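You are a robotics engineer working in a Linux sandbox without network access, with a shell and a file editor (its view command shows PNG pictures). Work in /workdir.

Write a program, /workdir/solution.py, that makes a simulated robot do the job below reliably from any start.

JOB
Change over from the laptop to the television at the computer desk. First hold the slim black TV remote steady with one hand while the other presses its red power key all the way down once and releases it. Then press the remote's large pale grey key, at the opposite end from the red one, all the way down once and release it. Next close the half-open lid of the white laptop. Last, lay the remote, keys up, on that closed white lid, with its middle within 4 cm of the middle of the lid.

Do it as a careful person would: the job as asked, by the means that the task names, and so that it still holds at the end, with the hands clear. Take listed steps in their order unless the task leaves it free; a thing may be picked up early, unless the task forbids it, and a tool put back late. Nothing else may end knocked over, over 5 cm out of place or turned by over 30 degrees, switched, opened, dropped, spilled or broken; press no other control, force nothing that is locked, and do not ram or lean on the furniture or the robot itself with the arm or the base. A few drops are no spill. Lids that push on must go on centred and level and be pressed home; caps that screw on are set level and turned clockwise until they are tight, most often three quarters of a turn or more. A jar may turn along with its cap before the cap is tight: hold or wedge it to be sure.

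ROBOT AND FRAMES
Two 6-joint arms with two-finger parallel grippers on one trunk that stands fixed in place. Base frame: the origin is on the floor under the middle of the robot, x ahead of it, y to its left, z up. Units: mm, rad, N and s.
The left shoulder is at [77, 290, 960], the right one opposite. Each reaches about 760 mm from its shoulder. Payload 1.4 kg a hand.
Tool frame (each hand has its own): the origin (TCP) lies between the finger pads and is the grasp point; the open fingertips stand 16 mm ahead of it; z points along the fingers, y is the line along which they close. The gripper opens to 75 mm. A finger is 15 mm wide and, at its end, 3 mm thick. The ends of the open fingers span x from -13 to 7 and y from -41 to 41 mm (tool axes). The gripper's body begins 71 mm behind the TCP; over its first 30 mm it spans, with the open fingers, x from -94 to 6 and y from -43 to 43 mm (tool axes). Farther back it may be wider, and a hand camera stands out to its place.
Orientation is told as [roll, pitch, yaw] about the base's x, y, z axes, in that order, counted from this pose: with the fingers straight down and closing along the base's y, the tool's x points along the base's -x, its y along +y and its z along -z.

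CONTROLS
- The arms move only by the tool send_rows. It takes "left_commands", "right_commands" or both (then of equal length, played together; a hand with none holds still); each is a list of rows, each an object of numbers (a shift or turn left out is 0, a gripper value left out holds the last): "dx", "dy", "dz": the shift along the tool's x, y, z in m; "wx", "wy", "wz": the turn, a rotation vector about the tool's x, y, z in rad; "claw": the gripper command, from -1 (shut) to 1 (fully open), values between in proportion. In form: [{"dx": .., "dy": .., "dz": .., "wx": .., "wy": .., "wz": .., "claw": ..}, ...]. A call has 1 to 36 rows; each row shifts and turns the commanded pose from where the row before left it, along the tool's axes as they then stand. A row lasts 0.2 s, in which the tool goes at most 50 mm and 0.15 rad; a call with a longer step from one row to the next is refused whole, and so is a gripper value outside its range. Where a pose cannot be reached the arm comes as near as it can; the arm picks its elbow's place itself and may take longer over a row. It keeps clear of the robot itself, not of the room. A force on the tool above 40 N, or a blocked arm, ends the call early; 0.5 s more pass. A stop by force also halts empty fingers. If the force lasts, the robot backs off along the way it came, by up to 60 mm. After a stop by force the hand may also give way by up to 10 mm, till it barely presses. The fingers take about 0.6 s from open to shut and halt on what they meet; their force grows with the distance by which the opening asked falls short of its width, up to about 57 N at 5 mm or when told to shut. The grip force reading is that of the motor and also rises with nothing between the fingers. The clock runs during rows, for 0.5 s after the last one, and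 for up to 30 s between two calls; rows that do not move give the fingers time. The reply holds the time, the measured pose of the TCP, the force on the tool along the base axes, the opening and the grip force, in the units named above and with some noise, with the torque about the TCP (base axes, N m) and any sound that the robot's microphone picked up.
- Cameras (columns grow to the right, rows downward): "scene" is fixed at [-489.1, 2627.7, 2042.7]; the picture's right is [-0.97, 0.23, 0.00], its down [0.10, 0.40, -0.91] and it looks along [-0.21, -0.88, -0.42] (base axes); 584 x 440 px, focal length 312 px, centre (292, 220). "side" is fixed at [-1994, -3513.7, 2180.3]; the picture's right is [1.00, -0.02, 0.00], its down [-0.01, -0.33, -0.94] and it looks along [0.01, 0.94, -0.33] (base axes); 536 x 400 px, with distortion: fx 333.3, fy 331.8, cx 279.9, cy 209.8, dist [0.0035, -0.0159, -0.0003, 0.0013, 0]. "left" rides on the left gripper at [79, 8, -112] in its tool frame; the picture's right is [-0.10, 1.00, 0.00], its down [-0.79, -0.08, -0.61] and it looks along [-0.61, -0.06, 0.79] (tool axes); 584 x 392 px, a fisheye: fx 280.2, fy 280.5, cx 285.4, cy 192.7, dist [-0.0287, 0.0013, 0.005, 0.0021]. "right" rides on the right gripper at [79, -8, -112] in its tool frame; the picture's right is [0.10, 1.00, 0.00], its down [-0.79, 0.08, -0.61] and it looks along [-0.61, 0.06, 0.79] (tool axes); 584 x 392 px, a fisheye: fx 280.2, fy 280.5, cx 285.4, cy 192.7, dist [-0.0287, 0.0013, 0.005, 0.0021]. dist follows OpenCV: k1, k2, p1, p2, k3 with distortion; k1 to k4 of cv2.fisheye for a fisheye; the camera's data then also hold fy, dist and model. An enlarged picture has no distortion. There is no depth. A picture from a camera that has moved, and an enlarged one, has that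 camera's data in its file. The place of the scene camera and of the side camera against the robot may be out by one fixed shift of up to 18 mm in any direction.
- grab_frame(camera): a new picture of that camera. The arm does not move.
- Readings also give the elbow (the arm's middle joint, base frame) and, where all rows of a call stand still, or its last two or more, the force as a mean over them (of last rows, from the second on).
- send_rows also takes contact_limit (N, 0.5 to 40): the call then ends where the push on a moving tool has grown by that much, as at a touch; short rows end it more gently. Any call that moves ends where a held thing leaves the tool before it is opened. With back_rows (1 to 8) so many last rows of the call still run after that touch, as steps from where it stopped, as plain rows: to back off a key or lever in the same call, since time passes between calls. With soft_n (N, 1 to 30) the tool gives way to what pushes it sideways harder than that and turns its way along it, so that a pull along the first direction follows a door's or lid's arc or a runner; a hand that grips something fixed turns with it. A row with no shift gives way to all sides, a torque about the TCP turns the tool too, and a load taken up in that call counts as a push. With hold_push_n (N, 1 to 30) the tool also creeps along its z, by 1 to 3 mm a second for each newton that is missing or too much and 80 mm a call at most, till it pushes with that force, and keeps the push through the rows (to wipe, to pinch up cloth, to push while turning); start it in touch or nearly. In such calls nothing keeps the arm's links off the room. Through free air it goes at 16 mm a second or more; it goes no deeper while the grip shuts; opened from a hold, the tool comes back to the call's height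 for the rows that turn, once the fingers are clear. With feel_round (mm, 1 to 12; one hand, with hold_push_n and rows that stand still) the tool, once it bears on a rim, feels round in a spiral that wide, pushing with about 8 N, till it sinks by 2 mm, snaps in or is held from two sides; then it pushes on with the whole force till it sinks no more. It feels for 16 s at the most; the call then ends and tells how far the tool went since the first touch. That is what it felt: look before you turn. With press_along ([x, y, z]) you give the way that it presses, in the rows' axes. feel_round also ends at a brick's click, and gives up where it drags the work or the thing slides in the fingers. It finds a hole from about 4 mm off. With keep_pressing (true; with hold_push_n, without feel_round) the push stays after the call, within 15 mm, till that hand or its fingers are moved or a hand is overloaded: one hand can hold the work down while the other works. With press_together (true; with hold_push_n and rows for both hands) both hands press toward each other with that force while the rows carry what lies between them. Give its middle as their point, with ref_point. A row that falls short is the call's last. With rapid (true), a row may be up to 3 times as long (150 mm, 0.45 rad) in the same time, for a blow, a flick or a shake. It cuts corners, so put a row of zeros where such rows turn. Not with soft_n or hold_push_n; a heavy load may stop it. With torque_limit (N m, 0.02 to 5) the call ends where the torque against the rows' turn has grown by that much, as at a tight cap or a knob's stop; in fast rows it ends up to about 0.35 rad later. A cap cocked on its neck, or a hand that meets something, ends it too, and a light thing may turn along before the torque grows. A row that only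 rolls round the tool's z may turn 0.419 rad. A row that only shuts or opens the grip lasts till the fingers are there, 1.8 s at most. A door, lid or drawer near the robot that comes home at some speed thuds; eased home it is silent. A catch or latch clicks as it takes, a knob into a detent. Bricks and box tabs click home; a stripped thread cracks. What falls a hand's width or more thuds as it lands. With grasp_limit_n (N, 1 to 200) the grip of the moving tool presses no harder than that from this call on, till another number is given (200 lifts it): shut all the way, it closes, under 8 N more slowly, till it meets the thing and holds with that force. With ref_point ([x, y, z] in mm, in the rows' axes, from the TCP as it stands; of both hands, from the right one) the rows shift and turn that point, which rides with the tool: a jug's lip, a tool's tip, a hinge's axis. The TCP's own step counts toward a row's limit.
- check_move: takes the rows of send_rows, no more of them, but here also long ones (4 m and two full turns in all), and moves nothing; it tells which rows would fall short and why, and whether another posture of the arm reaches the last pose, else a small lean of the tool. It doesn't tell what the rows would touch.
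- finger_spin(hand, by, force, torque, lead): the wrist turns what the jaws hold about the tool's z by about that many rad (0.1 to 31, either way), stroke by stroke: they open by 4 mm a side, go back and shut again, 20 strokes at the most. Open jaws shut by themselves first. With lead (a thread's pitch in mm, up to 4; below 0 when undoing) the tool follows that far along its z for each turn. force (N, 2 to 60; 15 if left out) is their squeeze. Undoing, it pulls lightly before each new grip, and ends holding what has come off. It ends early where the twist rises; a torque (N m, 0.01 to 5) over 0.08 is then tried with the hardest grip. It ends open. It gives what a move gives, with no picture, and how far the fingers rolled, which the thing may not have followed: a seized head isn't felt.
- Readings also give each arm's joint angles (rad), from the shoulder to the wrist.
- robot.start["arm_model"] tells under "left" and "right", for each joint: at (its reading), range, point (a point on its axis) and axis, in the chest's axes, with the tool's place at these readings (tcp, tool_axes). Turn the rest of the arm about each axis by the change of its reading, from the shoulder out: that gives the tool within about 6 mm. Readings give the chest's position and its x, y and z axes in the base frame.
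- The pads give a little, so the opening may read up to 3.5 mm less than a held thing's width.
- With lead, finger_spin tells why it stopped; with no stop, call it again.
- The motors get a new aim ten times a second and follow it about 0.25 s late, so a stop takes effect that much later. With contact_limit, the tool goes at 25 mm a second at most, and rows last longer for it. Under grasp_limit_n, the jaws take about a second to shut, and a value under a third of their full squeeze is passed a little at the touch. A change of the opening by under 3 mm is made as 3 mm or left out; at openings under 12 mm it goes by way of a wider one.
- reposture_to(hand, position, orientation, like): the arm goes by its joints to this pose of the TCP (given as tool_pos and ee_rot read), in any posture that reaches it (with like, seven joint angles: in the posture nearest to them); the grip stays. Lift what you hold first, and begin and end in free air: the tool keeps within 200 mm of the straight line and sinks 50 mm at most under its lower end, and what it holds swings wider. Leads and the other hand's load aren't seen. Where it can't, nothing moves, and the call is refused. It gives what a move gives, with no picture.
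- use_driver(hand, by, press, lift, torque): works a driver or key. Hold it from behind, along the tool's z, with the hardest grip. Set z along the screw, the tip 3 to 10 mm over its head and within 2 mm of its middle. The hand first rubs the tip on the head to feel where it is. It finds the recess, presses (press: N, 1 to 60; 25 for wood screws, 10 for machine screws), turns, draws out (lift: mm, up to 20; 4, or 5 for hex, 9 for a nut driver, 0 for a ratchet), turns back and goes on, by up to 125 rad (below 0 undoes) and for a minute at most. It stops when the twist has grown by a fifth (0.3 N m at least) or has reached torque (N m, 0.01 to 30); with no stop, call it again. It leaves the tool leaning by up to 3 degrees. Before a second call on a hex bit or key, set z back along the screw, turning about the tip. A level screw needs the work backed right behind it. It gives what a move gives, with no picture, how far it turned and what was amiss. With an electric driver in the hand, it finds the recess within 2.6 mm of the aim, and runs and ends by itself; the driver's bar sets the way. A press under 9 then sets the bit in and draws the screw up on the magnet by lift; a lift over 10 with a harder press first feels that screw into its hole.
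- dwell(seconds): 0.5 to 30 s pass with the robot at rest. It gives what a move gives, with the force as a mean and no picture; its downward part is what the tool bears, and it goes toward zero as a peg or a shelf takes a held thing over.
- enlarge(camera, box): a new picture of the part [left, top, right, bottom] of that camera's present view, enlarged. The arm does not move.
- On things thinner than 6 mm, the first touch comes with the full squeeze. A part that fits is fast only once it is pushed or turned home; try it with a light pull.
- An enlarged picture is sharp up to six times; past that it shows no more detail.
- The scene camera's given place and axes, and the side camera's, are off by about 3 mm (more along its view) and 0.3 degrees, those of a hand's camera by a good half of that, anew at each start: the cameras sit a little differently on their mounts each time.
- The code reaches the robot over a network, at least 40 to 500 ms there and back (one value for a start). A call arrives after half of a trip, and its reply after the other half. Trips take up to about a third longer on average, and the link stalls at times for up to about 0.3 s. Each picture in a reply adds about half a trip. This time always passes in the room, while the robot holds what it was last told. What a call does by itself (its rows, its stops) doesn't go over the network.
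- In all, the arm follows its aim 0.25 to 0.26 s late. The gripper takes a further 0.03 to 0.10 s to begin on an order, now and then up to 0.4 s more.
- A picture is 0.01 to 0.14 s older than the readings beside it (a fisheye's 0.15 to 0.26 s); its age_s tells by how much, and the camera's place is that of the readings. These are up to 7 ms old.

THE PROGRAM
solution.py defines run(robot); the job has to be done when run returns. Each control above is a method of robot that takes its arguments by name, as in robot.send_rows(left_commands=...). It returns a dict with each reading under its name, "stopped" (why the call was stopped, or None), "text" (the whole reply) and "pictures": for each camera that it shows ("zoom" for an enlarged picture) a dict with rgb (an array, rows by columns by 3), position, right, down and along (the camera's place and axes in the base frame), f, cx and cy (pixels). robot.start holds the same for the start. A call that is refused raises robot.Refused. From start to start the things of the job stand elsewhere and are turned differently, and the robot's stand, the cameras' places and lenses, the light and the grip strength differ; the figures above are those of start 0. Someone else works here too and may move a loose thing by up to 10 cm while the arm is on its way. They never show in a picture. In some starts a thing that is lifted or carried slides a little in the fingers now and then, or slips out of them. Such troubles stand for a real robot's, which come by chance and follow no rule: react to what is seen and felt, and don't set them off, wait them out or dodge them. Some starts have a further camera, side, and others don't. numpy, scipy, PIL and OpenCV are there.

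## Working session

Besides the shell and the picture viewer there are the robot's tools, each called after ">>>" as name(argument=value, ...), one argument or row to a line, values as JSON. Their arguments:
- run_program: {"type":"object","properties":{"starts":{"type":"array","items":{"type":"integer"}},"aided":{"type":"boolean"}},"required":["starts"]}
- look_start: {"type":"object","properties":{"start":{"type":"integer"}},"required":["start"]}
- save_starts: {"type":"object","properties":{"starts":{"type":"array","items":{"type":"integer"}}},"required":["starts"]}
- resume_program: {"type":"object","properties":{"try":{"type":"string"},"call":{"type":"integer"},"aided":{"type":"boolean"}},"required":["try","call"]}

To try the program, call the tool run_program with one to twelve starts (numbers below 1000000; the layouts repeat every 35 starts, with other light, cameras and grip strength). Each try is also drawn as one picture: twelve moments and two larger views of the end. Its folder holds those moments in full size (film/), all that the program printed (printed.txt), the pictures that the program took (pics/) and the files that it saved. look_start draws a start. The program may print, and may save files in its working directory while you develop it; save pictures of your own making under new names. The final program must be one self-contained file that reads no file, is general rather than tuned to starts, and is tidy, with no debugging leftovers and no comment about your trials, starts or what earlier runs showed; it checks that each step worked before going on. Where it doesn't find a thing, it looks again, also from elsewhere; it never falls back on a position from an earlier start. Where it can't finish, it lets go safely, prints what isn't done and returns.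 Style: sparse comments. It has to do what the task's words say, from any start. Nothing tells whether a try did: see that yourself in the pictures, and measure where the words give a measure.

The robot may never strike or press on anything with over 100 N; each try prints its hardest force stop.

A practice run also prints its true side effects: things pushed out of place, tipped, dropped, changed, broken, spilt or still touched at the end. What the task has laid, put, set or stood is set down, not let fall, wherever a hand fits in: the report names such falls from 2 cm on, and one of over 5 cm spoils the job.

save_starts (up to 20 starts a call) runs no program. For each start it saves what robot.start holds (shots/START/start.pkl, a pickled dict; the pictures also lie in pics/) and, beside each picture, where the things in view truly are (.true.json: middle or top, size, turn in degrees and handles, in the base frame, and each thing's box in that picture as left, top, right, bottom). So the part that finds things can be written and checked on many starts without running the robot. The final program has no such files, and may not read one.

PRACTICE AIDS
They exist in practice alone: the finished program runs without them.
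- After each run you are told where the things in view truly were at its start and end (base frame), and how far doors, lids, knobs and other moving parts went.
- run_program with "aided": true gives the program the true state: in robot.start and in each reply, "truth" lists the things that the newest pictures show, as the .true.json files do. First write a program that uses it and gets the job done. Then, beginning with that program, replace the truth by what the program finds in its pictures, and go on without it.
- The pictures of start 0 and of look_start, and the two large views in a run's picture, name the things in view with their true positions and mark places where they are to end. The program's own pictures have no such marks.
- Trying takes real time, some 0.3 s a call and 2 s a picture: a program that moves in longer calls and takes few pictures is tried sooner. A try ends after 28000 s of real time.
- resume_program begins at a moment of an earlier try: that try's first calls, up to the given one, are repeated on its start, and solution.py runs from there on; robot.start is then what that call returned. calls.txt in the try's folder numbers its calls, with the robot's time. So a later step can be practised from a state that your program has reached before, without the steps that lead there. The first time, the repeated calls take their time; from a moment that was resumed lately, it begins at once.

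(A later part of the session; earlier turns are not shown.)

```bash
cd /workdir && cat dev/rig.py
```

```text
class Unfinished(Exception):
    pass


def joints(hand, p, R):
    return arm_ik(hand, p, R)[0]


def other(hand):
    return 'left' if hand == 'right' else 'right'


def find_route(start, goal, room_at, scale, detours):
    """Four way points from start to goal with room all along; less of it will do near the two ends."""
    ends = room_at(np.array([start, goal]))
    t = np.linspace(0, 1, 13)[1:, None]

    def spare(routes):
        states = (routes[:, :-1, None] + t * np.diff(routes, axis=1)[:, :, None]).reshape(len(routes), -1, len(start))
        away = [np.linalg.norm((states - state) * scale, axis=-1) for state in (start, goal)]
        need = [np.minimum(end + far, max(end, 0) + 0.1 * far) - 4 for end, far in zip(ends, away)]
        return (room_at(states) - np.minimum(np.minimum(*need), 35.0)).min(-1)

    best = np.linspace(start, goal, 4)
    room = spare(best[None])[0]
    for trial in range(14):
        if room >= 0:
            break
        via = detours(start + np.sort(RNG.uniform(0, 1, (40, 2, 1)), axis=1) * (goal - start), trial)
        routes = np.concatenate([np.tile(start, (40, 1, 1)), via, np.tile(goal, (40, 1, 1))], 1)
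        rooms = spare(routes)
        i = np.argmax(np.minimum(rooms, 0) * 50 - np.linalg.norm(np.diff(routes, axis=1) * scale, axis=-1).sum(1))
        if rooms[i] > room:
            best, room = routes[i], rooms[i]
    if room < -15:
        return None
    steps = [2 + int(np.linalg.norm((b - a) * scale) / 22) for a, b in zip(best[:-1], best[1:])]
    return np.concatenate([np.linspace(a, b, n)[1:] for a, b, n in zip(best[:-1], best[1:], steps)])


class Rig:
    """Both arms, moved in true coordinates: the read joints plus offsets learnt from looks at the remote."""

    def __init__(self, robot):
        self.robot, self.reading = robot, robot.start
        self.state = np.zeros(15)
        self.cover = np.diag(np.r_[np.tile(OFFSET_SPREAD, 2), 1e3, 1e3, 3.0] ** 2)
        self.slack = {hand: np.zeros(6) for hand in SIDE}
        self.boxes = {'trunk': (np.array([0, 0, 480.0]), np.eye(3), np.array([105, 340, 480.0])),
                      'neck': (np.array([0, 0, 1300.0]), np.eye(3), np.array([70, 70, 400.0])),
                      'desk': (np.array([0, 0, 0.0]), np.eye(3), np.array([2e3, 2e3, MAT_TOP]))}
        self.lens = {}
        for hand in SIDE:
            p, R = arm_fk(hand, self.read_joints(hand))
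            self.lens[hand] = View(robot.start['pictures'][hand]).moved(-R.T @ p, R.T)

    def offsets(self, hand):
        return self.state[:6] if hand == 'left' else self.state[6:12]

    def read_joints(self, hand):
        return joints(hand, np.array(self.reading[hand + '_tool_pos']), rpy_matrix(self.reading[hand + '_ee_rot']))

    def pose(self, hand):
        return arm_fk(hand, self.read_joints(hand) + self.offsets(hand))

    def tip(self, hand):
        p, R = self.pose(hand)
        return p + R @ TIP

    def gap(self, hand):
        return self.reading[hand + '_finger_gap']

    def send(self, hand, rows, **options):
        for i in range(0, len(rows), 36):
            self.reading = self.robot.send_rows(**{hand + '_commands': rows[i:i + 36]}, **options)
            if self.reading['stopped']:
                self.slack[hand] = np.zeros(6)
                return False
        return True

    def clicks(self):
        return sum(line.count('click') for line in self.reading['text'].split('\n') if line.startswith('heard'))

    def follow(self, hand, path, step=45.0):
        """Runs through true joint angles; each joint's aim leads by the play of its friction."""
        q0 = now = self.read_joints(hand)
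        aim, lead, rows = now + self.slack[hand], self.slack[hand], []
        for q in np.atleast_2d(path) - self.offsets(hand):
            moving = np.abs(q - now) > 0.2 * PLAY
            lead, now = np.where(moving, PLAY * np.sign(q - now), lead), np.where(moving, q, now)
            rows += rows_between(*arm_fk(hand, aim), *arm_fk(hand, now + lead), step)
            aim = now + lead
        if not self.send(hand, rows + [{}]):
            return False
        self.slack[hand] = aim - self.read_joints(hand)
        self.robot.note('follow', hand=hand, q0=q0, q1=self.read_joints(hand), aim=aim, lead=lead, want=now, n=len(rows))
        return True

    def nudge(self, hand, shift):
        """Shifts the aim alone, so that the arm goes on as it went, or presses harder."""
        p, R = arm_fk(hand, self.read_joints(hand) + self.slack[hand])
        if self.send(hand, rows_between(p, R, p + shift, R, 4.0) + [{}]):
            self.slack[hand] = joints(hand, p + shift, R) - self.read_joints(hand)

    def glide(self, hand, p, R, step=15.0):
        """Straight toward a pose, by step mm a row."""
        p0, R0 = self.pose(hand)
        w = rotvec(R0.T @ R)
        n = max(1, math.ceil(np.linalg.norm(p - p0) / step), math.ceil(np.linalg.norm(w) / 0.08))
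        t = np.arange(1, n + 1)[:, None] / n
        return self.follow(hand, joints(hand, p0 + t * (p - p0), R0 @ rot(t * w)))

    def move(self, hand, p, R, within=3.0, step=15.0):
        """Straight to a pose, with corrections; gives the distance that is left."""
        for _ in range(4):
            done = self.glide(hand, p, R, step)
            miss = np.linalg.norm(self.pose(hand)[0] - p)
            if miss < within or miss > 15 or not done:
                break
        return miss

    def rise(self, hand, by):
        p, R = self.pose(hand)
        heights = [h for h in np.linspace(by, 0, 5) if arm_balls(hand, p + h * UP, R, 0)[2] > 0.02]
        self.glide(hand, p + max(heights, default=by / 2) * UP, R)

    def clearance(self, hand, p, R, gap, touch=(), skip=(), partner=True):
        """Free room (mm) round the arm at tool poses; the fingertips may meet the things named in touch."""
        centres, radii, margin = arm_balls(hand, p, R, gap)
        room = np.where(margin > 0, 10 + 250 * margin, -100.0)
        for name in self.boxes.keys() - set(skip):
            apart = box_distance(centres, self.boxes[name]) - radii
            if name in touch:
                apart[..., :4], apart[..., 4:18] = np.inf, apart[..., 4:18] * 2.5
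            room = np.minimum(room, apart[..., :-3 if name == 'trunk' else None].min(-1))
        if partner:
            theirs, their_radii, _ = arm_balls(other(hand), *self.pose(other(hand)), self.gap(other(hand)))
            apart = cdist(centres.reshape(-1, 3), theirs) - their_radii
            room = np.minimum(room, (apart.min(-1).reshape(centres.shape[:-1]) - radii).min(-1))
        return room

    def travel(self, hand, p, R):
        """To a pose through free air, round the known things."""
        high = joints(hand, *REST[hand])

        def detours(via, trial):
            via = via + RNG.uniform(0, 1, (len(via), 2, 1)) * (high - via) + RNG.normal(0, 0.03 * trial, via.shape)
            return np.clip(via, LOW + 0.1, HIGH - 0.1)

        path = find_route(self.read_joints(hand) + self.offsets(hand), joints(hand, p, R),
                          lambda q: self.clearance(hand, *arm_fk(hand, q), self.gap(hand)), LEVER, detours)
        if path is None:
            raise Unfinished('there is no free way for the %s arm' % hand)
        if not self.follow(hand, path) or np.linalg.norm(self.pose(hand)[0] - p) > 35:
            raise Unfinished('the %s arm was stopped on its way' % hand)

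    def fingers(self, hand, gap, **options):
        self.send(hand, [{'claw': float(np.clip(gap / 37.5 - 1, -1, 1))}, {}, {}], **options)
        return self.gap(hand)

    def in_sight(self, hand, p, R, points):
        """The share of the points that the hand's camera sees past its shut fingers, at tool poses."""
        uv = self.lens[hand].project((points - p[..., None, :]) @ R)
        u, v = np.moveaxis(np.abs(uv - self.lens[hand].project(TIP) * (1, 0)), -1, 0)
        return ((uv[..., 1] > 8) & (u < 230) & (v < np.minimum(145 + 1.5 * u, 280))).mean(-1)

    def placed(self, hand, pic):
        """The view of a picture just taken, with its camera where it truly is."""
        (p0, R0), (p1, R1) = arm_fk(hand, self.read_joints(hand)), self.pose(hand)
        return View(pic).moved(p1 - R1 @ R0.T @ p0, R1 @ R0.T)

    def look(self, hand):
        return self.placed(hand, self.robot.grab_frame(camera=hand)['pictures'][hand])

    def zoom(self, hand, points):
        """An enlarged view of the given places."""
        view = self.lens[hand].moved(*self.pose(hand))
        height, width = view.rgb.shape[:2]
        uv = np.clip(view.project(np.asarray(points)), 0, (width, height))
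        half = int(np.clip(np.ptp(uv, axis=0).max() / 2, 45, 130))
        u, v = np.clip((uv.min(0) + uv.max(0)) / 2, half, (width - half, height - half)).astype(int).tolist()
        return self.placed(hand, self.robot.enlarge(camera=hand, box=[u - half, v - half, u + half, v + half])['pictures']['zoom'])

    def expect_remote(self, origin, axes):
        self.state[12:] = origin[0], origin[1], heading(axes)
        self.cover[12:, :] = self.cover[:, 12:] = 0
        self.cover[12:, 12:] = np.diag([300.0 ** 2, 300.0 ** 2, 1.0])

    def learn(self, hand, view, origin, axes, top):
        """Kalman step on the joint offsets and on the place of the remote, which lies level at a known height."""
        q = self.read_joints(hand) + self.offsets(hand)
        p, R = arm_fk(hand, q)
        P, A = arm_fk(hand, q + 1e-5 * np.eye(6))
        spin = rotvec(A @ R.T) / 1e-5
        H = np.zeros((6, 15))
        H[:, slice(0, 6) if hand == 'left' else slice(6, 12)] = -np.r_[((P - p) / 1e-5 + np.cross(spin, origin - p)).T, spin.T]
        H[0, 12] = H[1, 13] = H[5, 14] = 1
        sight = view.place - origin
        slant = 0.006 + 0.002 / max(np.hypot(*unit(sight)[:2]), 0.15)
        shift = 1.2 + np.linalg.norm(sight) / 250
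        noise = np.diag(np.array([shift, shift, shift, slant, slant, 0.006]) ** 2)
        for _ in range(2):
            miss = np.r_[origin - np.r_[self.state[12:14], top], rotvec(axes @ turned(-self.state[14]))]
            S = H @ self.cover @ H.T + noise
            if miss @ np.linalg.solve(S, miss) < 30 and abs(miss[5]) < 0.3:
                self.state += self.cover @ H.T @ np.linalg.solve(S, miss)
                self.cover -= self.cover @ H.T @ np.linalg.solve(S, H @ self.cover)
                break
            self.expect_remote(origin, axes)
        p1, R1 = self.pose(hand)
        return p1 + R1 @ R.T @ (origin - p), R1 @ R.T @ axes
```

```bash
cd /workdir && cat dev/job.py
```

```text
THICK, OPEN = 18.0, 60.0
REMOTE_BALLS = np.stack(grid(np.linspace(-64, 64, 7), (-10.0, 10.0), [-9.0]), -1)
CROSS = np.array([(1.0, 0, 0), (-1, 0, 0), (0, 1, 0), (0, -1, 0)])


def grip_poses(along, tilts, flips):
    """Tool poses in the remote's frame that take it by its long sides."""
    s, tilt, flip = grid(along, np.radians(tilts), flips)
    R = tool_axes(flip, tilt)
    return np.c_[s, 0 * s, 7 * np.abs(np.sin(tilt)) - 15.5] - R @ TIP, R


def compose(origin, axes, p, R):
    return origin + (axes @ p[..., None])[..., 0], axes @ R


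GRIPS = grip_poses((-45, -25, 0, 25, 45), (-20, -10, 0, 12, 24, 34, 42), (0, np.pi))
GRIP_COST = 0.12 * np.abs(GRIPS[0][:, 0]) + 15 * (1 + GRIPS[1][:, 2, 2])
HOLDS = grip_poses((22, 34, 46), (-20, -12, 0, 15, 28), (0,))


class Job:
    def __init__(self, robot):
        self.rig = Rig(robot)
        self.remote = self.laptop = self.mat = self.holder = None

    def note_remote(self, origin, axes):
        self.remote = origin, axes
        self.rig.boxes['remote'] = origin - 7.5 * axes[:, 2], axes, np.array([73.5, 19.0, 10.5])

    def note_laptop(self, laptop):
        self.laptop = laptop
        self.rig.boxes.update(base=laptop.base_box(), lid=laptop.lid_box())

    def surface(self, place):
        """Height of what a thing at this place lies on."""
        if self.laptop and self.laptop.covers(place):
            return LID_TOP if self.laptop.shut() else BASE_TOP
        return MAT_TOP

    def spot_remote(self, hand, near, reach=85.0):
        view = self.rig.zoom(hand, near + reach * CROSS)
        for key, spot in key_spots(view, near[2] + 2)[:4]:
            fit = fit_remote(view, key, spot, near[2])
            if fit:
                return (view, *fit)
        return None

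    def see_remote(self, hand, near=None):
        """Looks for the lying remote where it is expected, and notes its pose if it is there."""
        seen = self.spot_remote(hand, self.remote[0] if near is None else near)
        if seen:
            self.note_remote(*self.rig.learn(hand, *seen, self.surface(seen[1]) + THICK))
        return bool(seen)

    def scan_for_remote(self, hand):
        view = self.rig.look(hand)
        spots = [spot for _, spot in key_spots(view, MAT_TOP + THICK) if 150 < spot[0] < 850 and -550 < spot[1] < 450]
        return any(self.see_remote(hand, spot) for spot in spots[:3])

    def view_from(self, hand, target, distance=330.0, whim=0.0):
        """Goes to where the hand's camera has the target in its free part."""
        az, tilt, far = grid(np.radians(np.arange(-80, 81, 16)), (-0.15, 0.0, 0.15, 0.3, 0.45, 0.6), (distance, distance + 70))
        R = tool_axes(az, tilt)
        p = target - R @ self.rig.lens[hand].place - far[:, None] * (R @ unit([-0.27, 0, 1]))
        room = self.rig.clearance(hand, p, R, self.rig.gap(hand))
        away = np.linalg.norm(p - self.rig.pose(hand)[0], axis=1)
        i = np.argmax(np.minimum(room, 45) - 0.02 * away - 10 * np.abs(tilt - 0.2) + whim * RNG.uniform(size=len(p)))
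        if room[i] < 15:
            return False
        self.rig.travel(hand, p[i], R[i])
        return True

    def find_remote(self, hands=('right', 'left')):
        """Finds the remote anew, from other places where need be."""
        near = self.remote[0] if self.remote else np.array([470.0, -150.0, MAT_TOP + THICK])
        if self.remote and self.see_remote(hands[0]):
            return
        for trial in range(5):
            for hand in hands:
                target = near + min(trial, 2) * np.r_[RNG.uniform(-60, 60, 2), 0]
                if self.view_from(hand, target, whim=8.0 * trial) and self.scan_for_remote(hand):
                    return
                self.park(hand)
        raise Unfinished('the remote was not found')

    def park(self, hand):
        if np.linalg.norm(self.rig.pose(hand)[0] - REST[hand][0]) > 40:
            self.rig.travel(hand, *REST[hand])

    def grip_room(self, hand, origin, axes, grips, gap=OPEN, partner=True):
        p, R = compose(origin, axes, *grips)
        room = self.rig.clearance(hand, p, R, gap, touch=('desk', 'base', 'lid'), skip=('remote',), partner=partner)
        tips = compose(p[..., None, :], R[..., None, :, :], TIP + np.array([(0, gap / 2, 0), (0, -gap / 2, 0)]), np.eye(3))[0]
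        if not self.laptop.covers(np.reshape(origin, (-1, 3))[0]):
            room = np.minimum(room, box_distance(tips, self.rig.boxes['base']).min(-1) * 2 - 5)
        return room

    def grasp(self, hand, grip):
        """Takes the lying remote; False if it was not where it was expected or is not in the fingers."""
        rig, before = self.rig, self.remote
        p, R = compose(*self.remote, *grip)
        rig.travel(hand, p + 65 * UP, R)
        rig.fingers(hand, OPEN)
        for height in (28, 0):
            if not self.see_remote(hand) or np.linalg.norm(self.remote[0] - before[0]) > 25 \
                    or abs(wrap(heading(self.remote[1]) - heading(before[1]))) > 0.2:
                rig.rise(hand, 50)
                return False
            p, R = compose(self.remote[0], turned(heading(self.remote[1])), *grip)
            miss = rig.move(hand, p + height * UP, R, step=10.0)
        if miss < 9 and 31 < rig.fingers(hand, 0) < 43:
            self.holder = hand
            return True
        self.release(hand)
        return False

    def release(self, hand):
        self.rig.fingers(hand, OPEN)
        self.holder = None
        self.rig.rise(hand, 70)

    def in_hand(self, hand, grip):
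        """The tool's pose in the held remote's frame, as seen now; None if the remote has left the fingers."""
        p, R = self.rig.pose(hand)
        self.note_remote(*compose(p, R, -grip[1].T @ grip[0], grip[1].T))
        if not 30 < self.rig.gap(hand) < 44:
            return None
        seen = self.spot_remote(hand, self.remote[0])
        if seen:
            self.note_remote(*seen[1:])
        origin, axes = self.remote
        grip = axes.T @ (p - origin), axes.T @ R
        return grip if abs(grip[0][2]) < 30 else None

    def carry_room(self, hand, states, grip):
        """Free room round arm and held remote; a state is the remote's x, y, z and heading."""
        origin, axes = states[..., :3], turned(states[..., 3])
        room = self.rig.clearance(hand, *compose(origin, axes, *grip), 38.0, touch=('desk', 'base', 'lid'), skip=('remote',))
        balls = origin[..., None, :] + REMOTE_BALLS @ np.swapaxes(axes, -1, -2)
        for name, box in self.rig.boxes.items():
            if name not in ('desk', 'remote') and not (name in ('base', 'lid') and self.laptop.shut()):
                room = np.minimum(room, box_distance(balls, box).min(-1) - 10)
        return room

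    def carry(self, hand, grip, place, turn):
        """Lifts the held remote a little, takes it to a place, turning it by so much, and sets it down."""
        rig = self.rig
        origin, axes = self.remote
        floor = self.surface(place)
        height = max(self.surface(origin), floor) + THICK + (20 if floor > MAT_TOP else 16)
        start, goal = np.r_[origin[:2], height, heading(axes)], np.r_[place[:2], height, heading(axes) + turn]

        def detours(via, trial):
            return via + RNG.normal(0, 1, via.shape) * (10 + 4 * trial) * (1, 1, 0, 0.012)

        path = find_route(start, goal, lambda states: self.carry_room(hand, states, grip), (1, 1, 1, 150), detours)
        if path is None:
            return None
        for leg in [start[None]] + np.array_split(path, 1 + len(path) // 6):
            done = rig.follow(hand, joints(hand, *compose(leg[:, :3], turned(leg[:, 3]), *grip)))
            grip = self.in_hand(hand, grip)
            if grip is None:
                return None
            if not done or arm_balls(hand, *compose(goal[:3], turned(goal[3]), *grip), 0)[2] < 0:
                return self.set_down(hand, grip, self.remote[0], heading(self.remote[1]))
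        return self.set_down(hand, grip, goal, goal[3])

    def set_down(self, hand, grip, place, facing):
        """Lowers the held remote till it bears on what is under it."""
        top = self.surface(place) + THICK
        p, R = compose(np.r_[place[:2], top], turned(facing), *grip)
        self.rig.move(hand, p + 8 * UP, R, within=5.0, step=8.0)
        for depth in (4, 8, 12):
            self.rig.glide(hand, p - depth * UP, R, step=4.0)
            if self.rig.pose(hand)[0][2] > p[2] - depth + 3.5:
                break
        grip = self.in_hand(hand, grip)
        self.rig.expect_remote(*self.remote)
        return grip

    def press_poses(self, hand, key, origin, axes, partner):
        """Tool poses with the shut fingertips on a key, and how good each is."""
        az, tilt, roll = grid(np.radians(np.arange(-70, 71, 20)), np.radians((8, 20, 30, 38, 46)), np.radians(np.arange(-120, 121, 30)))
        target = origin + axes @ key
        R = tool_axes(az + math.atan2(target[1] - 300 * SIDE[hand], target[0] - 60), tilt, roll)
        p = target + 2 * UP - R @ TIP
        room = self.rig.clearance(hand, p, R, 0.0, touch=('desk', 'remote'), partner=partner)
        sight = self.rig.in_sight(hand, p + 20 * UP, R, origin + SMALL_KEYS @ axes.T)
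        steep = (p + R @ self.rig.lens[hand].place - target)[:, 2] / 150
        return p, R, room, 25 * np.maximum(0.8 - sight, 0) + 60 * np.maximum(0.5 - steep, 0) + 5 * tilt

    def plan_hold(self):
        """Where to lay the remote and how to hold it, so that the other hand has room at the red key."""
        rig = self.rig
        now, facing = self.remote[0], heading(self.remote[1])
        centre, mat_axes = self.mat
        x, y, h = grid((-180, -150, -120), (-60, -20, 20, 60, 95), np.radians(np.arange(-130, 11, 20)))
        places = np.r_[[now], centre + np.c_[x, y, 0 * x + THICK] @ mat_axes.T]
        facings = np.r_[facing, h]
        here = self.grip_room('right', now, turned(facing), HOLDS, partner=False)
        best = -np.inf, None
        for i, (origin, axes) in enumerate(zip(places, turned(facings))):
            balls = origin + REMOTE_BALLS @ axes.T
            free = min(box_distance(balls, box).min() for name, box in rig.boxes.items() if name not in ('desk', 'remote'))
            if i and (free < 25 or (np.abs((balls - centre) @ mat_axes)[:, :2] > MAT_HALF - 12).any()):
                continue
            effort = i and 3 + 0.015 * np.linalg.norm(origin - now) + 1.5 * abs(wrap(facings[i] - facing))
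            holds = np.minimum(self.grip_room('right', origin, axes, HOLDS, partner=False) + 12, 38)
            if holds.max() - effort <= best[0]:
                continue
            self.rig.boxes['remote'], lying = (origin - 7.5 * UP, axes, rig.boxes['remote'][2]), rig.boxes['remote']
            p, R, room, cost = self.press_poses('left', RED_KEY, origin, axes, partner=False)
            self.rig.boxes['remote'] = lying
            top = np.argsort(cost - np.minimum(room, 38))[:40]
            theirs, their_radii, _ = arm_balls('right', *compose(origin, axes, *HOLDS), 38.0)
            apart = np.inf
            for lift in (0, 40):
                ours, radii, _ = arm_balls('left', p[top] + lift * UP, R[top], 0.0)
                gaps = cdist(ours.reshape(-1, 3), theirs.reshape(-1, 3)).reshape(*ours.shape[:2], *theirs.shape[:2])
                apart = np.minimum(apart, ((gaps - their_radii).min(-1) - radii[:, None]).min(1))
            score = (np.minimum(np.minimum(apart, holds), room[top, None]) - cost[top, None]).max(0) - effort - 4 * (here < 12)
            if score.max() > best[0]:
                best = score.max(), (i > 0, origin, wrap(facings[i] - facing), score.argmax(), here[score.argmax()] >= 12)
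        if best[0] < 0:
            raise Unfinished('there is no room for both hands at the remote')
        self.rig.robot.note('plan', score=best[0], plan=best[1])
        return best[1]

    def plan_carry(self, hand, place, turns):
        """The best grip and turn for taking the remote to a place, and their worth."""
        origin, facing = self.remote[0], heading(self.remote[1])
        worth = np.minimum(self.grip_room(hand, origin, turned(facing), GRIPS), 30)
        usable = np.flatnonzero(worth > 0)
        if not len(usable):
            return -np.inf, None, None
        grips = GRIPS[0][usable], GRIPS[1][usable]
        goal = np.r_[place[:2], self.surface(place) + THICK]
        worth = np.minimum(worth[usable], self.grip_room(hand, goal, turned(facing + turns)[:, None], grips))
        for t in (0.25, 0.5, 0.75, 1.0):
            p, R = compose(origin + t * (goal - origin) + 30 * UP, turned(facing + t * turns)[:, None], *grips)
            worth = np.where(arm_balls(hand, p, R, 38.0)[2] > 0.05, worth, -100)
        worth = np.where(worth > 0, worth + 15 - GRIP_COST[usable] - np.abs(turns)[:, None], worth)
        i, j = np.unravel_index(worth.argmax(), worth.shape)
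        return worth[i, j], (grips[0][j], grips[1][j]), turns[i]

    def hold_remote(self):
        """Gets the remote into the right hand, lying where the left hand can get at the red key."""
        for attempt in range(8):
            shift, place, turn, hold, direct = self.plan_hold()
            hand, grip = 'right', (HOLDS[0][hold], HOLDS[1][hold])
            if shift and not direct:
                options = {hand: self.plan_carry(hand, place, np.array([turn])) for hand in SIDE}
                hand = max(options, key=lambda hand: options[hand][0] + 10 * (hand == 'right'))
                if options[hand][0] <= 0:
                    raise Unfinished('the remote is out of reach')
                grip = options[hand][1]
            self.park(other(hand))
            if self.grasp(hand, grip):
                grip = self.in_hand(hand, grip)
                if grip and shift:
                    grip = self.carry(hand, grip, place, turn)
                if grip and hand == 'right' and (direct or not shift):
                    return grip
                self.release(hand)
            self.find_remote((hand, other(hand)))
        raise Unfinished('the remote could not be taken hold of')

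    def press(self, hand, key, held=lambda: True):
        """Presses a key once, till it has clicked and a little farther; False if it was not pressed."""
        rig = self.rig
        rig.fingers(hand, 0)
        p, R, room, cost = self.press_poses(hand, key, *self.remote, partner=True)
        room = np.minimum(room, rig.clearance(hand, p + 45 * UP, R, 0.0))
        i = np.argmax(np.minimum(room, 38) - cost)
        self.rig.robot.note('press', room=room[i], cost=cost[i])
        if room[i] < 6:
            return False
        R, planned = R[i], self.remote[0] + self.remote[1] @ key
        # The fingertips' lowest edge is what meets the key.
        edge = R @ (TIP + np.clip(-30 * R[2], -1, 1) * (4, 2, 0))
        rig.travel(hand, planned - edge + 45 * UP, R)
        for trial in range(5):
            seen = self.see_remote(hand)
            target = self.remote[0] + self.remote[1] @ key - edge
            off = rig.pose(hand)[0] - target
            if not seen or np.linalg.norm(target + edge - planned) > 25 or not held():
                rig.rise(hand, 40)
                return False
            if off[2] < 25 and np.hypot(*off[:2]) < 1.5 + 0.5 * trial:
                break
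            rig.move(hand, target + 15 * UP, R, within=1.5, step=8.0)
        p, R = rig.pose(hand)
        rig.glide(hand, np.r_[p[:2], target[2] + 7], R, step=4.0)
        for _ in range(14):
            self.rig.robot.note('down', at=(rig.pose(hand)[0] - target) @ self.remote[1], clicks=rig.clicks())
            if rig.clicks() or rig.pose(hand)[0][2] < target[2] - 7:
                break
            rig.nudge(hand, -2 * UP)
        clicked = rig.clicks() > 0
        if clicked:
            rig.nudge(hand, -8 * UP)
            self.rig.robot.note('down+', at=(rig.pose(hand)[0] - target) @ self.remote[1], clicks=rig.clicks())
        rig.glide(hand, rig.pose(hand)[0] + 45 * UP, R, step=8.0)
        self.rig.robot.note('up', clicks=rig.clicks())
        return clicked

    def press_power(self):
        for attempt in range(4):
            self.hold_remote()
            pressed = self.press('left', RED_KEY, lambda: 30 < self.rig.gap('right') < 44)
            self.park('left')
            self.release('right')
            if pressed:
                return
            self.find_remote()
        raise Unfinished('the red key did not click')

    def press_source(self):
        for attempt in range(5):
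            self.find_remote()
            worth = {}
            for hand in SIDE:
                _, _, room, cost = self.press_poses(hand, GREY_KEY, *self.remote, partner=False)
                worth[hand] = (np.minimum(room, 38) - cost).max() + 8 * (hand == 'right')
            hand = max(worth, key=worth.get)
            self.park(other(hand))
            if self.press(hand, GREY_KEY):
                return self.park(hand)
        raise Unfinished('the grey key did not click')

    def plan_lid(self, hand):
        """Worth, place along the hinge, radius and tool axes for pushing the lid down."""
        rig, laptop = self.rig, self.laptop
        u, r, az, tilt, roll = grid(np.arange(-100, 101, 50), (135, 165), np.radians(np.arange(-60, 61, 30)),
                                    np.radians((0, 15, 30, 42)), np.radians((-90, -45, 0, 45, 90)))
        R = tool_axes(az + math.atan2(laptop.centre[1] - 300 * SIDE[hand], laptop.centre[0] - 60), tilt, roll)
        room = np.inf
        for angle in np.linspace(0, laptop.angle, 4):
            rig.boxes['lid'] = laptop.lid_box(angle)
            room = np.minimum(room, rig.clearance(hand, laptop.on_lid(r, u, angle) - R @ TIP, R, 0.0, ('lid', 'base', 'desk'), partner=False))
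        room = np.minimum(room, rig.clearance(hand, laptop.on_lid(r, u, laptop.angle, 45) - R @ TIP, R, 0.0, partner=False))
        worth = np.minimum(room, 35) - 0.05 * np.abs(u) + 0.15 * (r - 165) - 8 * tilt - np.abs(roll) - np.abs(az)
        i = worth.argmax()
        return worth[i], u[i], r[i], R[i]

    def close_lid(self):
        rig = self.rig
        for attempt in range(4):
            self.find_laptop()
            if self.laptop.shut():
                return
            plans = {hand: self.plan_lid(hand) for hand in SIDE}
            hand = max(plans, key=lambda hand: plans[hand][0] + 8 * (hand == 'left'))
            worth, u, r, R = plans[hand]
            self.rig.robot.note('lid', hand=hand, worth=worth, u=u, r=r)
            if worth < -10:
                break
            self.park(other(hand))
            rig.fingers(hand, 0)
            laptop = self.laptop
            rig.travel(hand, laptop.on_lid(r, u, laptop.angle, 45) - R @ TIP, R)
            rig.glide(hand, laptop.on_lid(r, u, laptop.angle, 8) - R @ TIP, R, step=8.0)
            angles = np.r_[np.arange(laptop.angle, 0.16, -0.04), np.arange(min(laptop.angle, 0.16), 0, -0.008)]
            tips = np.r_[laptop.on_lid(r, u, angles), laptop.on_lid(r, u, 0.0, -np.r_[0:9:1.3, 10:21:3])]
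            for leg in np.array_split(tips, 8):
                rig.follow(hand, joints(hand, leg - R @ TIP, R))
                self.rig.robot.note('lidleg', lag=rig.tip(hand) - leg[-1], f=rig.reading[hand + '_force'])
            self.note_laptop(Laptop(*laptop.centre[:2], laptop.yaw, 0.0))
            rig.rise(hand, 70)
        raise Unfinished('the lid is not shut')

    def lay_remote(self):
        turns = np.radians(np.arange(-180, 181, 12.0))
        for attempt in range(8):
            self.find_remote()
            origin, axes = self.remote
            middle = self.laptop.centre
            off = np.linalg.norm((origin - middle)[:2])
            if off < 22 and axes[2, 2] > 0.99:
                return
            for hand in SIDE:
                self.park(hand)
            for short in (0, 12, 40, 70):
                place = middle + short * unit(np.r_[(origin - middle)[:2], 0])
                options = {hand: self.plan_carry(hand, place, turns) for hand in SIDE}
                hand = max(options, key=lambda hand: options[hand][0])
                worth, grip, turn = options[hand]
                if worth > 15:
                    break
            self.rig.robot.note('lay', hand=hand, worth=worth, short=short, turn=turn, grip=grip and grip[0])
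            if worth <= 0:
                break
            if self.grasp(hand, grip):
                grip = self.in_hand(hand, grip)
                if grip:
                    self.carry(hand, grip, place, turn)
                self.release(hand)
        raise Unfinished('the remote does not lie on the middle of the lid')


def run(robot):
    job = Job(robot)
    steps = [('look over the desk', job.survey), ('press the red key', job.press_power),
             ('press the grey key', job.press_source), ('close the lid', job.close_lid),
             ('lay the remote on the lid', job.lay_remote)]
    for i, (_, step) in enumerate(steps):
        try:
            step()
        except Unfinished as why:
            print('Not done: %s (%s).' % (', '.join(name for name, _ in steps[i:]), why))
            break
    for hand in SIDE:
        job.park(hand)
```

```bash
cd /workdir && cat dev/remote.py dev/aided.py dev/log.py dev/mock.py
```

```text
# The remote's frame: origin in the middle of its top face, x from the red key to the grey one, z up.
RED_KEY, GREY_KEY = np.array([-56.0, 0.0, 3.2]), np.array([55.0, 0.0, 3.2])
SMALL_KEYS = np.array([(12.0 * i - 1.2, 11.0 * j, 0.0) for i in range(-3, 4) for j in (-1, 0, 1)])
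GRAIN = 0.5


def redness(rgb):
    r, g, b = np.moveaxis(rgb.astype(np.float32), -1, 0)
    return (r - g - 1.2 * np.abs(g - b)) / (r + 15.0)


def key_spots(view, z):
    """Pairs (key, place on the plane z) for patches like the red or the grey key, the likeliest first."""
    grey = view.rgb.mean(-1).astype(np.float32)
    wide = 2 * int(np.clip(12 * view.f[0] / abs(view.place[2] - z), 4, 60)) + 1
    around = cv2.morphologyEx(cv2.GaussianBlur(grey, (0, 0), 1), cv2.MORPH_OPEN, np.ones((wide, wide), np.uint8))
    pale = (grey > 1.6 * around + 25) & (view.rgb.min(-1) > 0.6 * view.rgb.max(-1))
    ring = np.array([(math.cos(a), math.sin(a), 0) for a in np.arange(0, 6.28, 0.4)]) * 13.0
    spots = []
    for key, mask, bias in ((RED_KEY, redness(view.rgb) > 0.27, 0.0), (GREY_KEY, pale, 0.25)):
        n, labels, stats, centres = cv2.connectedComponentsWithStats(mask.astype(np.uint8))
        for i in np.flatnonzero(stats[:, 4] > 3)[1:]:
            p, px, py = view.on_plane(centres[i] + np.array([[0, 0], [1, 0], [0, 1]]), z)
            area = stats[i, 4] * np.linalg.norm(np.cross(px - p, py - p))
            if 25 < area < 420 and view.rays(centres[i])[2] < -0.2 and stats[i, 4] > 0.3 * stats[i, 2] * stats[i, 3]:
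                dim = np.percentile(sample(grey, view.project(p + ring)), 60) / view.rgb[labels == i][:, 0].mean()
                spots.append((dim + bias + 0.2 * abs(math.log(area / 130)), key, p))
    return [(key, p) for cost, key, p in sorted(spots, key=lambda s: s[0]) if cost < 0.95]


def plane_picture(view, image, origin, axes, half):
    x, y = np.meshgrid(*(np.arange(-h, h + 1e-6, GRAIN) for h in half))
    return sample(image, view.project(origin + np.stack([x, y], -1) @ axes[:, :2].T))


def dot_likeness(flat):
    r = np.hypot(*np.meshgrid(*[np.arange(-10, 11) * GRAIN] * 2))
    dot = np.clip(3.7 - r, 0, 1) - 0.3 * np.exp(-(r - 3.9) ** 2)
    flat = cv2.GaussianBlur(flat, (0, 0), 0.8) + 1e-3 * (np.indices(flat.shape).sum(0) % 2).astype(np.float32)
    return cv2.matchTemplate(cv2.copyMakeBorder(flat, *[10] * 4, cv2.BORDER_REPLICATE),
                             dot.astype(np.float32), cv2.TM_CCOEFF_NORMED)


def solve_pose(view, model, pixels, origin, axes, z):
    def pose(v):
        return origin + v[:3], rot(v[3:] / 100) @ axes

    def misfit(v):
        p, R = pose(v)
        scale = np.linalg.norm(p - view.place) / view.f[0]
        err = (view.project(p + model @ R.T) - pixels).ravel() * scale / 0.15
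        return np.r_[err, R[:2, 2] / 0.08, (p[2] - z) / 30.0]

    fit = least_squares(misfit, np.zeros(6), loss='soft_l1', max_nfev=40)
    return (*pose(fit.x), np.linalg.norm(fit.fun[:-3].reshape(-1, 2), axis=1) * 0.15)


def fit_remote(view, anchor, spot, z):
    """The remote's pose from its small keys, searched for around a large key; None if they are not there."""
    light = np.log(view.rgb.mean(-1) + 4.0).astype(np.float32)
    like = np.clip(dot_likeness(plane_picture(view, light, spot, np.eye(3), (125, 125))), 0, 0.75)
    like = cv2.dilate(like, np.ones((3, 3), np.uint8))
    az, stretch, shear, dx, dy = np.float32(grid(np.radians(np.arange(0, 360, 1.5)), np.arange(0.8, 1.26, 0.025),
                                                 (-0.12, 0, 0.12), (-2.0, 0, 2.0), (-2.0, 0, 2.0)))[..., None]
    rel = (SMALL_KEYS - anchor).astype(np.float32)
    a, b = stretch * rel[:, 0] + shear * rel[:, 1] + dx, np.sqrt(stretch) * rel[:, 1] + dy
    xy = np.stack([a * np.cos(az) - b * np.sin(az), a * np.sin(az) + b * np.cos(az)], -1)
    best = sample(like, (xy + 125) / GRAIN).sum(-1).argmax()
    axes = turned(az[best, 0])
    pixels = view.project(spot + np.c_[xy[best], np.zeros(len(rel))])
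    origin, axes, _ = solve_pose(view, SMALL_KEYS, pixels, spot - axes @ anchor, axes, z)
    for reach in (8, 5, 4):
        top = origin + axes[:, 2] * SMALL_KEYS[0, 2]
        like = dot_likeness(plane_picture(view, light, top, axes, (50, 25)))
        model, found = [], []
        for key in SMALL_KEYS:
            i, j = np.round((key[:2] + (50, 25)) / GRAIN).astype(int) - reach
            patch = like[j:j + 2 * reach + 1, i:i + 2 * reach + 1]
            v, u = np.unravel_index(patch.argmax(), patch.shape)
            if patch[v, u] > 0.45 and 0 < min(u, v) and max(u, v) < 2 * reach:
                lines = patch[v, u - 1:u + 2], patch[v - 1:v + 2, u]
                peak = np.array([i + u, j + v]) + [0.5 * (w[0] - w[2]) / (w[0] - 2 * w[1] + w[2] - 1e-9) for w in lines]
                model.append(key)
                found.append(top + axes[:, :2] @ (peak * GRAIN - (50, 25)))
        if len(model) < 9:
            return None
        origin, axes, miss = solve_pose(view, np.array(model), view.project(np.array(found)), origin, axes, z)
    off_spot = np.linalg.norm(view.on_plane(view.project(origin + axes @ anchor), spot[2]) - spot)
    beside = np.abs(np.array(model)[miss < 0.6, 0] - anchor[0]) < 25
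    if len(beside) < 9 or (anchor is GREY_KEY and beside.sum() < 2) or off_spot > 5:
        return None
    return (origin, axes) if axes[2, 2] > 0.93 and abs(origin[2] - z) < 60 else None


_T = {}
def _truth(job):
    for t in job.rig.robot.truths(): _T[t['name']] = t
    return _T
def _find_laptop(self):
    hand = 'left'
    if self.laptop: self.view_from(hand, self.laptop.centre + 40 * UP, 380.0); self.rig.look(hand)
    T = _truth(self); c = np.array(T['white laptop']['centre']); lid = T['white laptop lid']
    f = c - lid['pivot']
    self.note_laptop(Laptop(c[0], c[1], math.atan2(f[1], f[0]), np.radians(lid['now'])))
def _survey(self):
    rig = self.rig
    seen = []
    for hand in SIDE:
        rig.fingers(hand, 0)
        seen.append(self.scan_for_remote(hand))
    for hand in SIDE:
        rig.travel(hand, *LOOKOUT[hand])
    seen += [self.scan_for_remote(hand) for hand in SIDE]
    T = _truth(self)
    if 'grey mouse pad' in T: c, a = np.array(T['grey mouse pad']['centre'][:2]), np.radians(T['grey mouse pad']['yaw'])
    self.mat = np.r_[c, MAT_TOP], turned(a); D = turned(a + np.radians(3))
    rig.boxes['back'] = self.mat[0] + D @ (270, 0, 150), D, np.array([200., 140., 150.])
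    rig.boxes['rear'] = self.mat[0] + D @ (400, 0, 250), D, np.array([200., 1500., 250.])
    rig.boxes['mouse'] = self.mat[0] + D @ (9, -62, 18), D, np.array([30., 50., 18.])
    _find_laptop(self)
    if not any(seen): self.find_remote()
Job.survey, Job.find_laptop = _survey, _find_laptop

import pickle as _pk
class Logger:
    def __init__(s, robot):
        s.r = robot; s.Refused = robot.Refused; s.start = robot.start; s.log = []; s.T = {}
        s.add('start', {}, robot.start)
    def add(s, name, kw, r):
        d = {k: v for k, v in r.items() if k != 'pictures'}
        d['pics'] = {c: {k: v for k, v in p.items() if k != 'rgb'} for c, p in (r.get('pictures') or {}).items()}
        for t in r.get('truth') or []: s.T[t['name']] = t
        s.log.append((name, kw, d))
    def truths(s): return list(s.T.values())
    def note(s, tag, **kw):
        s.log.append(('note', tag, kw))
    def __getattr__(s, name):
        f = getattr(s.r, name)
        def g(**kw):
            r = f(**kw); s.add(name, kw, r); return r
        return g
    def save(s):
        _pk.dump(s.log, open('log.pkl', 'wb'))
_run = run
def run(robot):
    lg = Logger(robot)
    try:
        _run(lg)
    finally:
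        lg.save()
"""Kinematic stand-in for the robot with faked perception, to test the planning."""
import pickle,sys,time,os,traceback
for _f in ('base','cam','remote','laptop','rig','job','aided','layouts'): exec(open(f'/workdir/dev/{_f}.py').read())
np.set_printoptions(precision=1,suppress=True,linewidth=200)
class Mock:
    class Refused(Exception): pass
    def __init__(s,i,seed=None):
        s.start=pickle.load(open(f'/workdir/shots/{i}/start.pkl','rb'));s.T=truth(i);c,a=desk(i)
        s.T['grey mouse pad']=dict(name='grey mouse pad',centre=list(c)+[741],yaw=np.degrees(a)-3)
        s.aim={h:[np.array(s.start[h+'_tool_pos']),rpy_matrix(s.start[h+'_ee_rot'])] for h in SIDE}
        s.q={h:joints(h,*s.aim[h]) for h in SIDE};s.gap={h:75. for h in SIDE}
        r=s.T['tv remote'];s.rem=[np.r_[r['centre'][:2],760.],turned(np.radians(r['yaw']-90))];s.held=None
        l=s.T['white laptop'];f=np.array(l['centre'])-s.T['white laptop lid']['pivot'];s.lap=Laptop(*l['centre'][:2],math.atan2(f[1],f[0]),0.78)
        s.obst={'mouse':(np.r_[to_base(i,[9,-62]),760],turned(a),np.array([30,50,18])),'bottle':(np.r_[to_base(i,[117,46]),874],turned(a),np.array([36,36,132]))}
        if seed is not None:
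            g=np.random.default_rng(seed+i)
            while True:
                d=g.uniform(-100,100,2);o=s.rem[0]+np.r_[d,0];A=turned(g.uniform(-.4,.4))@s.rem[1];b=o+REMOTE_BALLS@A.T
                if 50<np.linalg.norm(d)<100 and min(box_distance(b,x).min() for x in list(s.obst.values())+[s.lap.base_box()])>18 and to_desk(i,b[:,:2])[:,0].min()>-225: break
            s.rem=[o,A]
        s.n=0;s.notes=[];s.down={};s.presses=[];s.low={};s.rows=0
    def truths(s):
        s.T['white laptop lid']['now']=np.degrees(s.lap.angle);return list(s.T.values())
    def note(s,tag,**kw): s.notes.append((tag,kw))
    def rep(s,text=''):
        r=dict(s.start);r['text']=text;r['stopped']=None
        for h in SIDE:
            p,R=arm_fk(h,s.q[h]);r[h+'_tool_pos']=list(p);r[h+'_ee_rot']=list(Rotation.from_matrix(R@DOWN).as_euler('xyz'));r[h+'_finger_gap']=s.gap[h]
        return r
    def send_rows(s,**kw):
        s.n+=1;text=''
        for h in SIDE:
            rows=kw.get(h+'_commands') or [];assert len(rows)<=36
            for w in rows:
                s.rows+=1
                d=np.array([w.get(k,0) for k in('dx','dy','dz')])*1000;a=np.array([w.get(k,0) for k in('wx','wy','wz')])
                assert np.linalg.norm(d)<=50 and np.linalg.norm(a)<=.15
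                A=s.aim[h];A[0]=A[0]+A[1]@d;A[1]=A[1]@rot(a);q=joints(h,*A)
                s.q[h]=q-np.clip(q-s.q[h],-PLAY,PLAY);p,R=arm_fk(h,s.q[h]);tip=p+R@TIP
                if 'claw' in w:
                    s.gap[h]=(w['claw']+1)*37.5;l=(tip-s.rem[0])@s.rem[1]
                    if s.gap[h]<38 and abs(l[0])<70 and abs(l[1])<12 and l[2]<-3: s.gap[h]=37;s.held=h,R.T@(s.rem[0]-p),R.T@s.rem[1]
                    elif s.held and s.held[0]==h: s.held=None;s.rem=[np.r_[s.rem[0][:2],775. if s.lap.covers(s.rem[0]) else 760.],turned(heading(s.rem[1]))]
                if s.held and s.held[0]==h:
                    s.rem=[p+R@s.held[1],R@s.held[2]];s.rem[0][2]=max(s.rem[0][2],760)
                for nm,k in(('red',RED_KEY),('grey',GREY_KEY)):
                    l=(tip-s.rem[0])@s.rem[1]-k;dn=s.gap[h]<5 and abs(l[0])<8 and abs(l[1])<9 and l[2]<0
                    if dn!=s.down.get((h,nm),False): text='heard: click';s.down[h,nm]=dn;s.presses+=[(nm,h[0],bool(s.held))]*int(dn)
                l=(tip-s.lap.centre)@s.lap.axes-HINGE
                if s.gap[h]<5 and abs(l[1])<156 and 20<np.hypot(l[0],l[2])<200 and l[0]>0: s.lap.angle=min(s.lap.angle,max(0,math.atan2(l[2]-4,l[0])))
                C,r,m=arm_balls(h,p,R,s.gap[h]);C2,r2,_=arm_balls(other(h),*arm_fk(other(h),s.q[other(h)]),s.gap[other(h)])
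                D={n:(box_distance(C,b)-r).min() for n,b in s.obst.items()};D['arm']=(cdist(C,C2)-r[:,None]-r2).min();D['joint']=m*100
                D['lid']=(box_distance(C,s.lap.lid_box())-r)[4:].min() if s.lap.angle>.05 else 99
                if s.held: D['rem']=min(box_distance(s.rem[0]+REMOTE_BALLS@s.rem[1].T,b).min() for b in s.obst.values())-10
                for n in D:
                    if D[n]<min(0,s.low.get(n,0)-3) and 'v' in os.environ.get('V',''): print('  ',n,round(D[n]),'call',s.n,h,p,np.degrees(s.q[h]),[f.name for f in traceback.extract_stack()][2:-1])
                    s.low[n]=min(s.low.get(n,999),round(D[n]))
        return s.rep(text)
    def grab_frame(s,camera): return dict(pictures={camera:s.start['pictures'][camera]})
def _spot(self,hand,near,reach=85.):
    m=self.rig.robot;p,R=self.rig.pose(hand);o,A=m.rem;m.looks=getattr(m,'looks',0)+1
    if np.linalg.norm(near-o)>130: return None
    v=self.rig.lens[hand].moved(p,R)
    if self.rig.gap(hand)>5:
        uv=v.project(o+np.r_[SMALL_KEYS,[RED_KEY,GREY_KEY]]@A.T);ok=(uv[:,1]>8)&(uv[:,1]<260)
        if ok[:21].sum()<9 or not ok[21:].any(): return None
    elif self.rig.in_sight(hand,p,R,o+SMALL_KEYS@A.T)<.45: return None
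    return v,o.copy(),A.copy()
Job.spot_remote=_spot
Job.scan_for_remote=lambda self,hand:self.see_remote(hand,self.rig.robot.rem[0])
if __name__=='__main__':
    seed=int(sys.argv[1]) or None
    for i in (map(int,sys.argv[2:]) if sys.argv[2:] else range(35)):
        m=Mock(i,seed);t=time.time();run(m)
        N=lambda tag:[k for n,k in m.notes if n==tag]
        print(i,'off',round(np.linalg.norm((m.rem[0]-m.lap.centre)[:2])),''.join('%s/%s%d '%(p[0][0],p[1],p[2]) for p in m.presses),'plan',[(round(k['score']),int(k['plan'][0]),int(k['plan'][4])) for k in N('plan')],'pr',[round(k['room']) for k in N('press')],
          'lid',[(k['hand'][0],round(k['worth'])) for k in N('lid')],'lay',[(k['hand'][0],round(max(k['worth'],-999)),k['short']) for k in N('lay')],' '.join('%s%d'%(k[0],v) for k,v in m.low.items()),m.n,m.looks,'%.0fs'%(time.time()-t),flush=True)
```

```bash
cd /workdir && cat dev/all.py dev/ld.py dev/layouts.py dev/show.py dev/calls.py dev/mont.py; ls runs; ls runs/013_start13 runs/013_start13/pics | head -50
```

```text
for _f in ('base','cam','remote','ld','layouts'): exec(open(f'/workdir/dev/{_f}.py').read())
np.set_printoptions(precision=1,suppress=True,linewidth=200)
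joints=lambda h,p,R:arm_ik(h,p,R)[0]
import pickle,glob,cv2,numpy as np,os
def load(d):
    if not os.path.isdir(d): d=glob.glob(f'/workdir/runs/{d}*')[0]
    L=pickle.load(open(d+'/log.pkl','rb'))
    F=sorted(glob.glob(d+'/pics/*.png'),key=lambda f:int(os.path.basename(f).split('_')[0]))
    first=[f for f in F if os.path.basename(f).startswith('000_')];F=[f for f in F if f not in first]
    for n,kw,r in L:
        if n=='note': continue
        for c,p in r['pics'].items():
            f=[x for x in first if c in os.path.basename(x)][0] if n=='start' else F.pop(0)
            assert c in os.path.basename(f),(c,f)
            p['file']=f
    return L
def pic(p):
    p=dict(p);p['rgb']=cv2.imread(p['file'])[:,:,::-1].copy();return p
import json,pickle,numpy as np
def truth(i):
    T={}
    for c in ['scene','left','right']:
        for t in json.load(open(f'/workdir/shots/{i%35}/pics/000_{c}.true.json'))['things']: T[t['name']]=t
    return T
def desk(i):
    """pad centre, desk yaw"""
    T=truth(i)
    if i%35 in (1,8,22,26): return np.array([306.,-218]),np.radians(-45)
    if i%35 in (14,16,20,27): return np.array([377.,-289]),np.radians(-45)
    b=T['badge press']['centre']
    return np.array([621+b[0]+4030,-238+b[1]+210.]),0.0
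def to_base(i,xy):
    c,a=desk(i);R=np.array([[np.cos(a),-np.sin(a)],[np.sin(a),np.cos(a)]])
    return c+np.array(xy)@R.T
def to_desk(i,xy):
    c,a=desk(i);R=np.array([[np.cos(a),-np.sin(a)],[np.sin(a),np.cos(a)]])
    return (np.array(xy)-c)@R
import sys,pickle,glob,numpy as np
np.set_printoptions(precision=1,suppress=True,linewidth=220)
d='/workdir/runs/'+sys.argv[1];L=pickle.load(open(d+'/log.pkl','rb'))
want=sys.argv[2].split(',') if len(sys.argv)>2 else None
n=0;T={}
def f(v):
    if isinstance(v,(float,np.floating)): return '%.1f'%v
    if isinstance(v,(tuple,list)): return '('+' '.join(map(f,v))+')'
    return str(v)
for name,kw,r in L:
    if name=='note':
        if not want or kw in want: print(n,kw,' '.join(k+'='+f(v) for k,v in r.items()))
        continue
    n+=name!='start'
    x=[l for l in r.get('text','').split('\n') if l.startswith('heard')]
    if (r.get('stopped') or (x and 'click' not in x[0]) or (x and x[0].count('click')>1)): print(n,name,'t=%.0f'%r.get('time',0),r.get('stopped'),x)
import sys
exec(open('/workdir/dev/all.py').read())
L=load('/workdir/runs/'+sys.argv[1]);a,b=int(sys.argv[2]),int(sys.argv[3]);n=0
for name,kw,r in L:
    if name=='note':
        if a<=n<=b and kw!='follow': print('    note',kw,r)
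        if a<=n<=b and kw=='follow' and len(sys.argv)>4: print('    want',np.degrees(r['want']),'err',np.degrees(r['q1']-r['want']))
        continue
    n+=name!='start'
    if a<=n<=b:
        if name=='send_rows':
            h='left' if 'left_commands' in kw else 'right'
            print(n,h,len(kw[h+'_commands']),'t%.0f'%r['time'],np.array(r[h+'_tool_pos']),np.degrees(joints(h,np.array(r[h+'_tool_pos']),rpy_matrix(r[h+'_ee_rot']))).round(),'F',np.array(r[h+'_force']).round(),r[h+'_finger_gap'],r['stopped'] or '',[l for l in r['text'].split('\n') if not l.startswith(('left','right','chest','time','head'))] or '')
        else: print(n,name,kw.get('camera'),[os.path.basename(p['file']) for p in r['pics'].values()])
import sys,cv2,numpy as np
fs=sys.argv[2:];n=int(sys.argv[1]);w=min(584,1750//n)
ims=[]
for f in fs:
    im=cv2.imread(f);im=cv2.resize(im,(w,int(w*im.shape[0]/im.shape[1])),interpolation=cv2.INTER_AREA)
    cv2.putText(im,f.split('/')[-1][:-4],(4,16),0,0.55,(0,255,0),2);ims.append(im)
rows=[]
for i in range(0,len(ims),n):
    r=ims[i:i+n];h=max(x.shape[0] for x in r)
    r=[cv2.copyMakeBorder(x,0,h-x.shape[0],0,0,0) for x in r]+[np.zeros((h,w,3),np.uint8)]*(n-len(r))
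    rows.append(np.hstack(r))
cv2.imwrite('/workdir/tmp/m.png',np.vstack(rows))
002_start1
004_start0
005_start1
006_start7
008_start0
008_start14
008_start19
008_start20
009_start3
009_start5
010_start19
011_start19
012_start19
013_start0
013_start1
013_start13
013_start14
013_start30
013_start5
014_start5
015_start1
015_start19
runs/013_start13:
calls.txt
film
film.png
log.pkl
pics
printed.txt
solution.py

runs/013_start13/pics:
000_left.json
000_left.png
000_right.json
000_right.png
000_scene.json
000_scene.png
000_side.json
000_side.png
002_left.json
002_left.png
003_zoom.json
003_zoom.png
005_right.json
005_right.png
006_zoom.json
006_zoom.png
007_zoom.json
007_zoom.png
012_left.json
012_left.png
013_zoom.json
013_zoom.png
014_right.json
014_right.png
015_zoom.json
015_zoom.png
021_zoom.json
021_zoom.png
023_zoom.json
023_zoom.png
027_zoom.json
027_zoom.png
029_zoom.json
029_zoom.png
032_zoom.json
032_zoom.png
034_zoom.json
034_zoom.png
039_zoom.json
039_zoom.png
```

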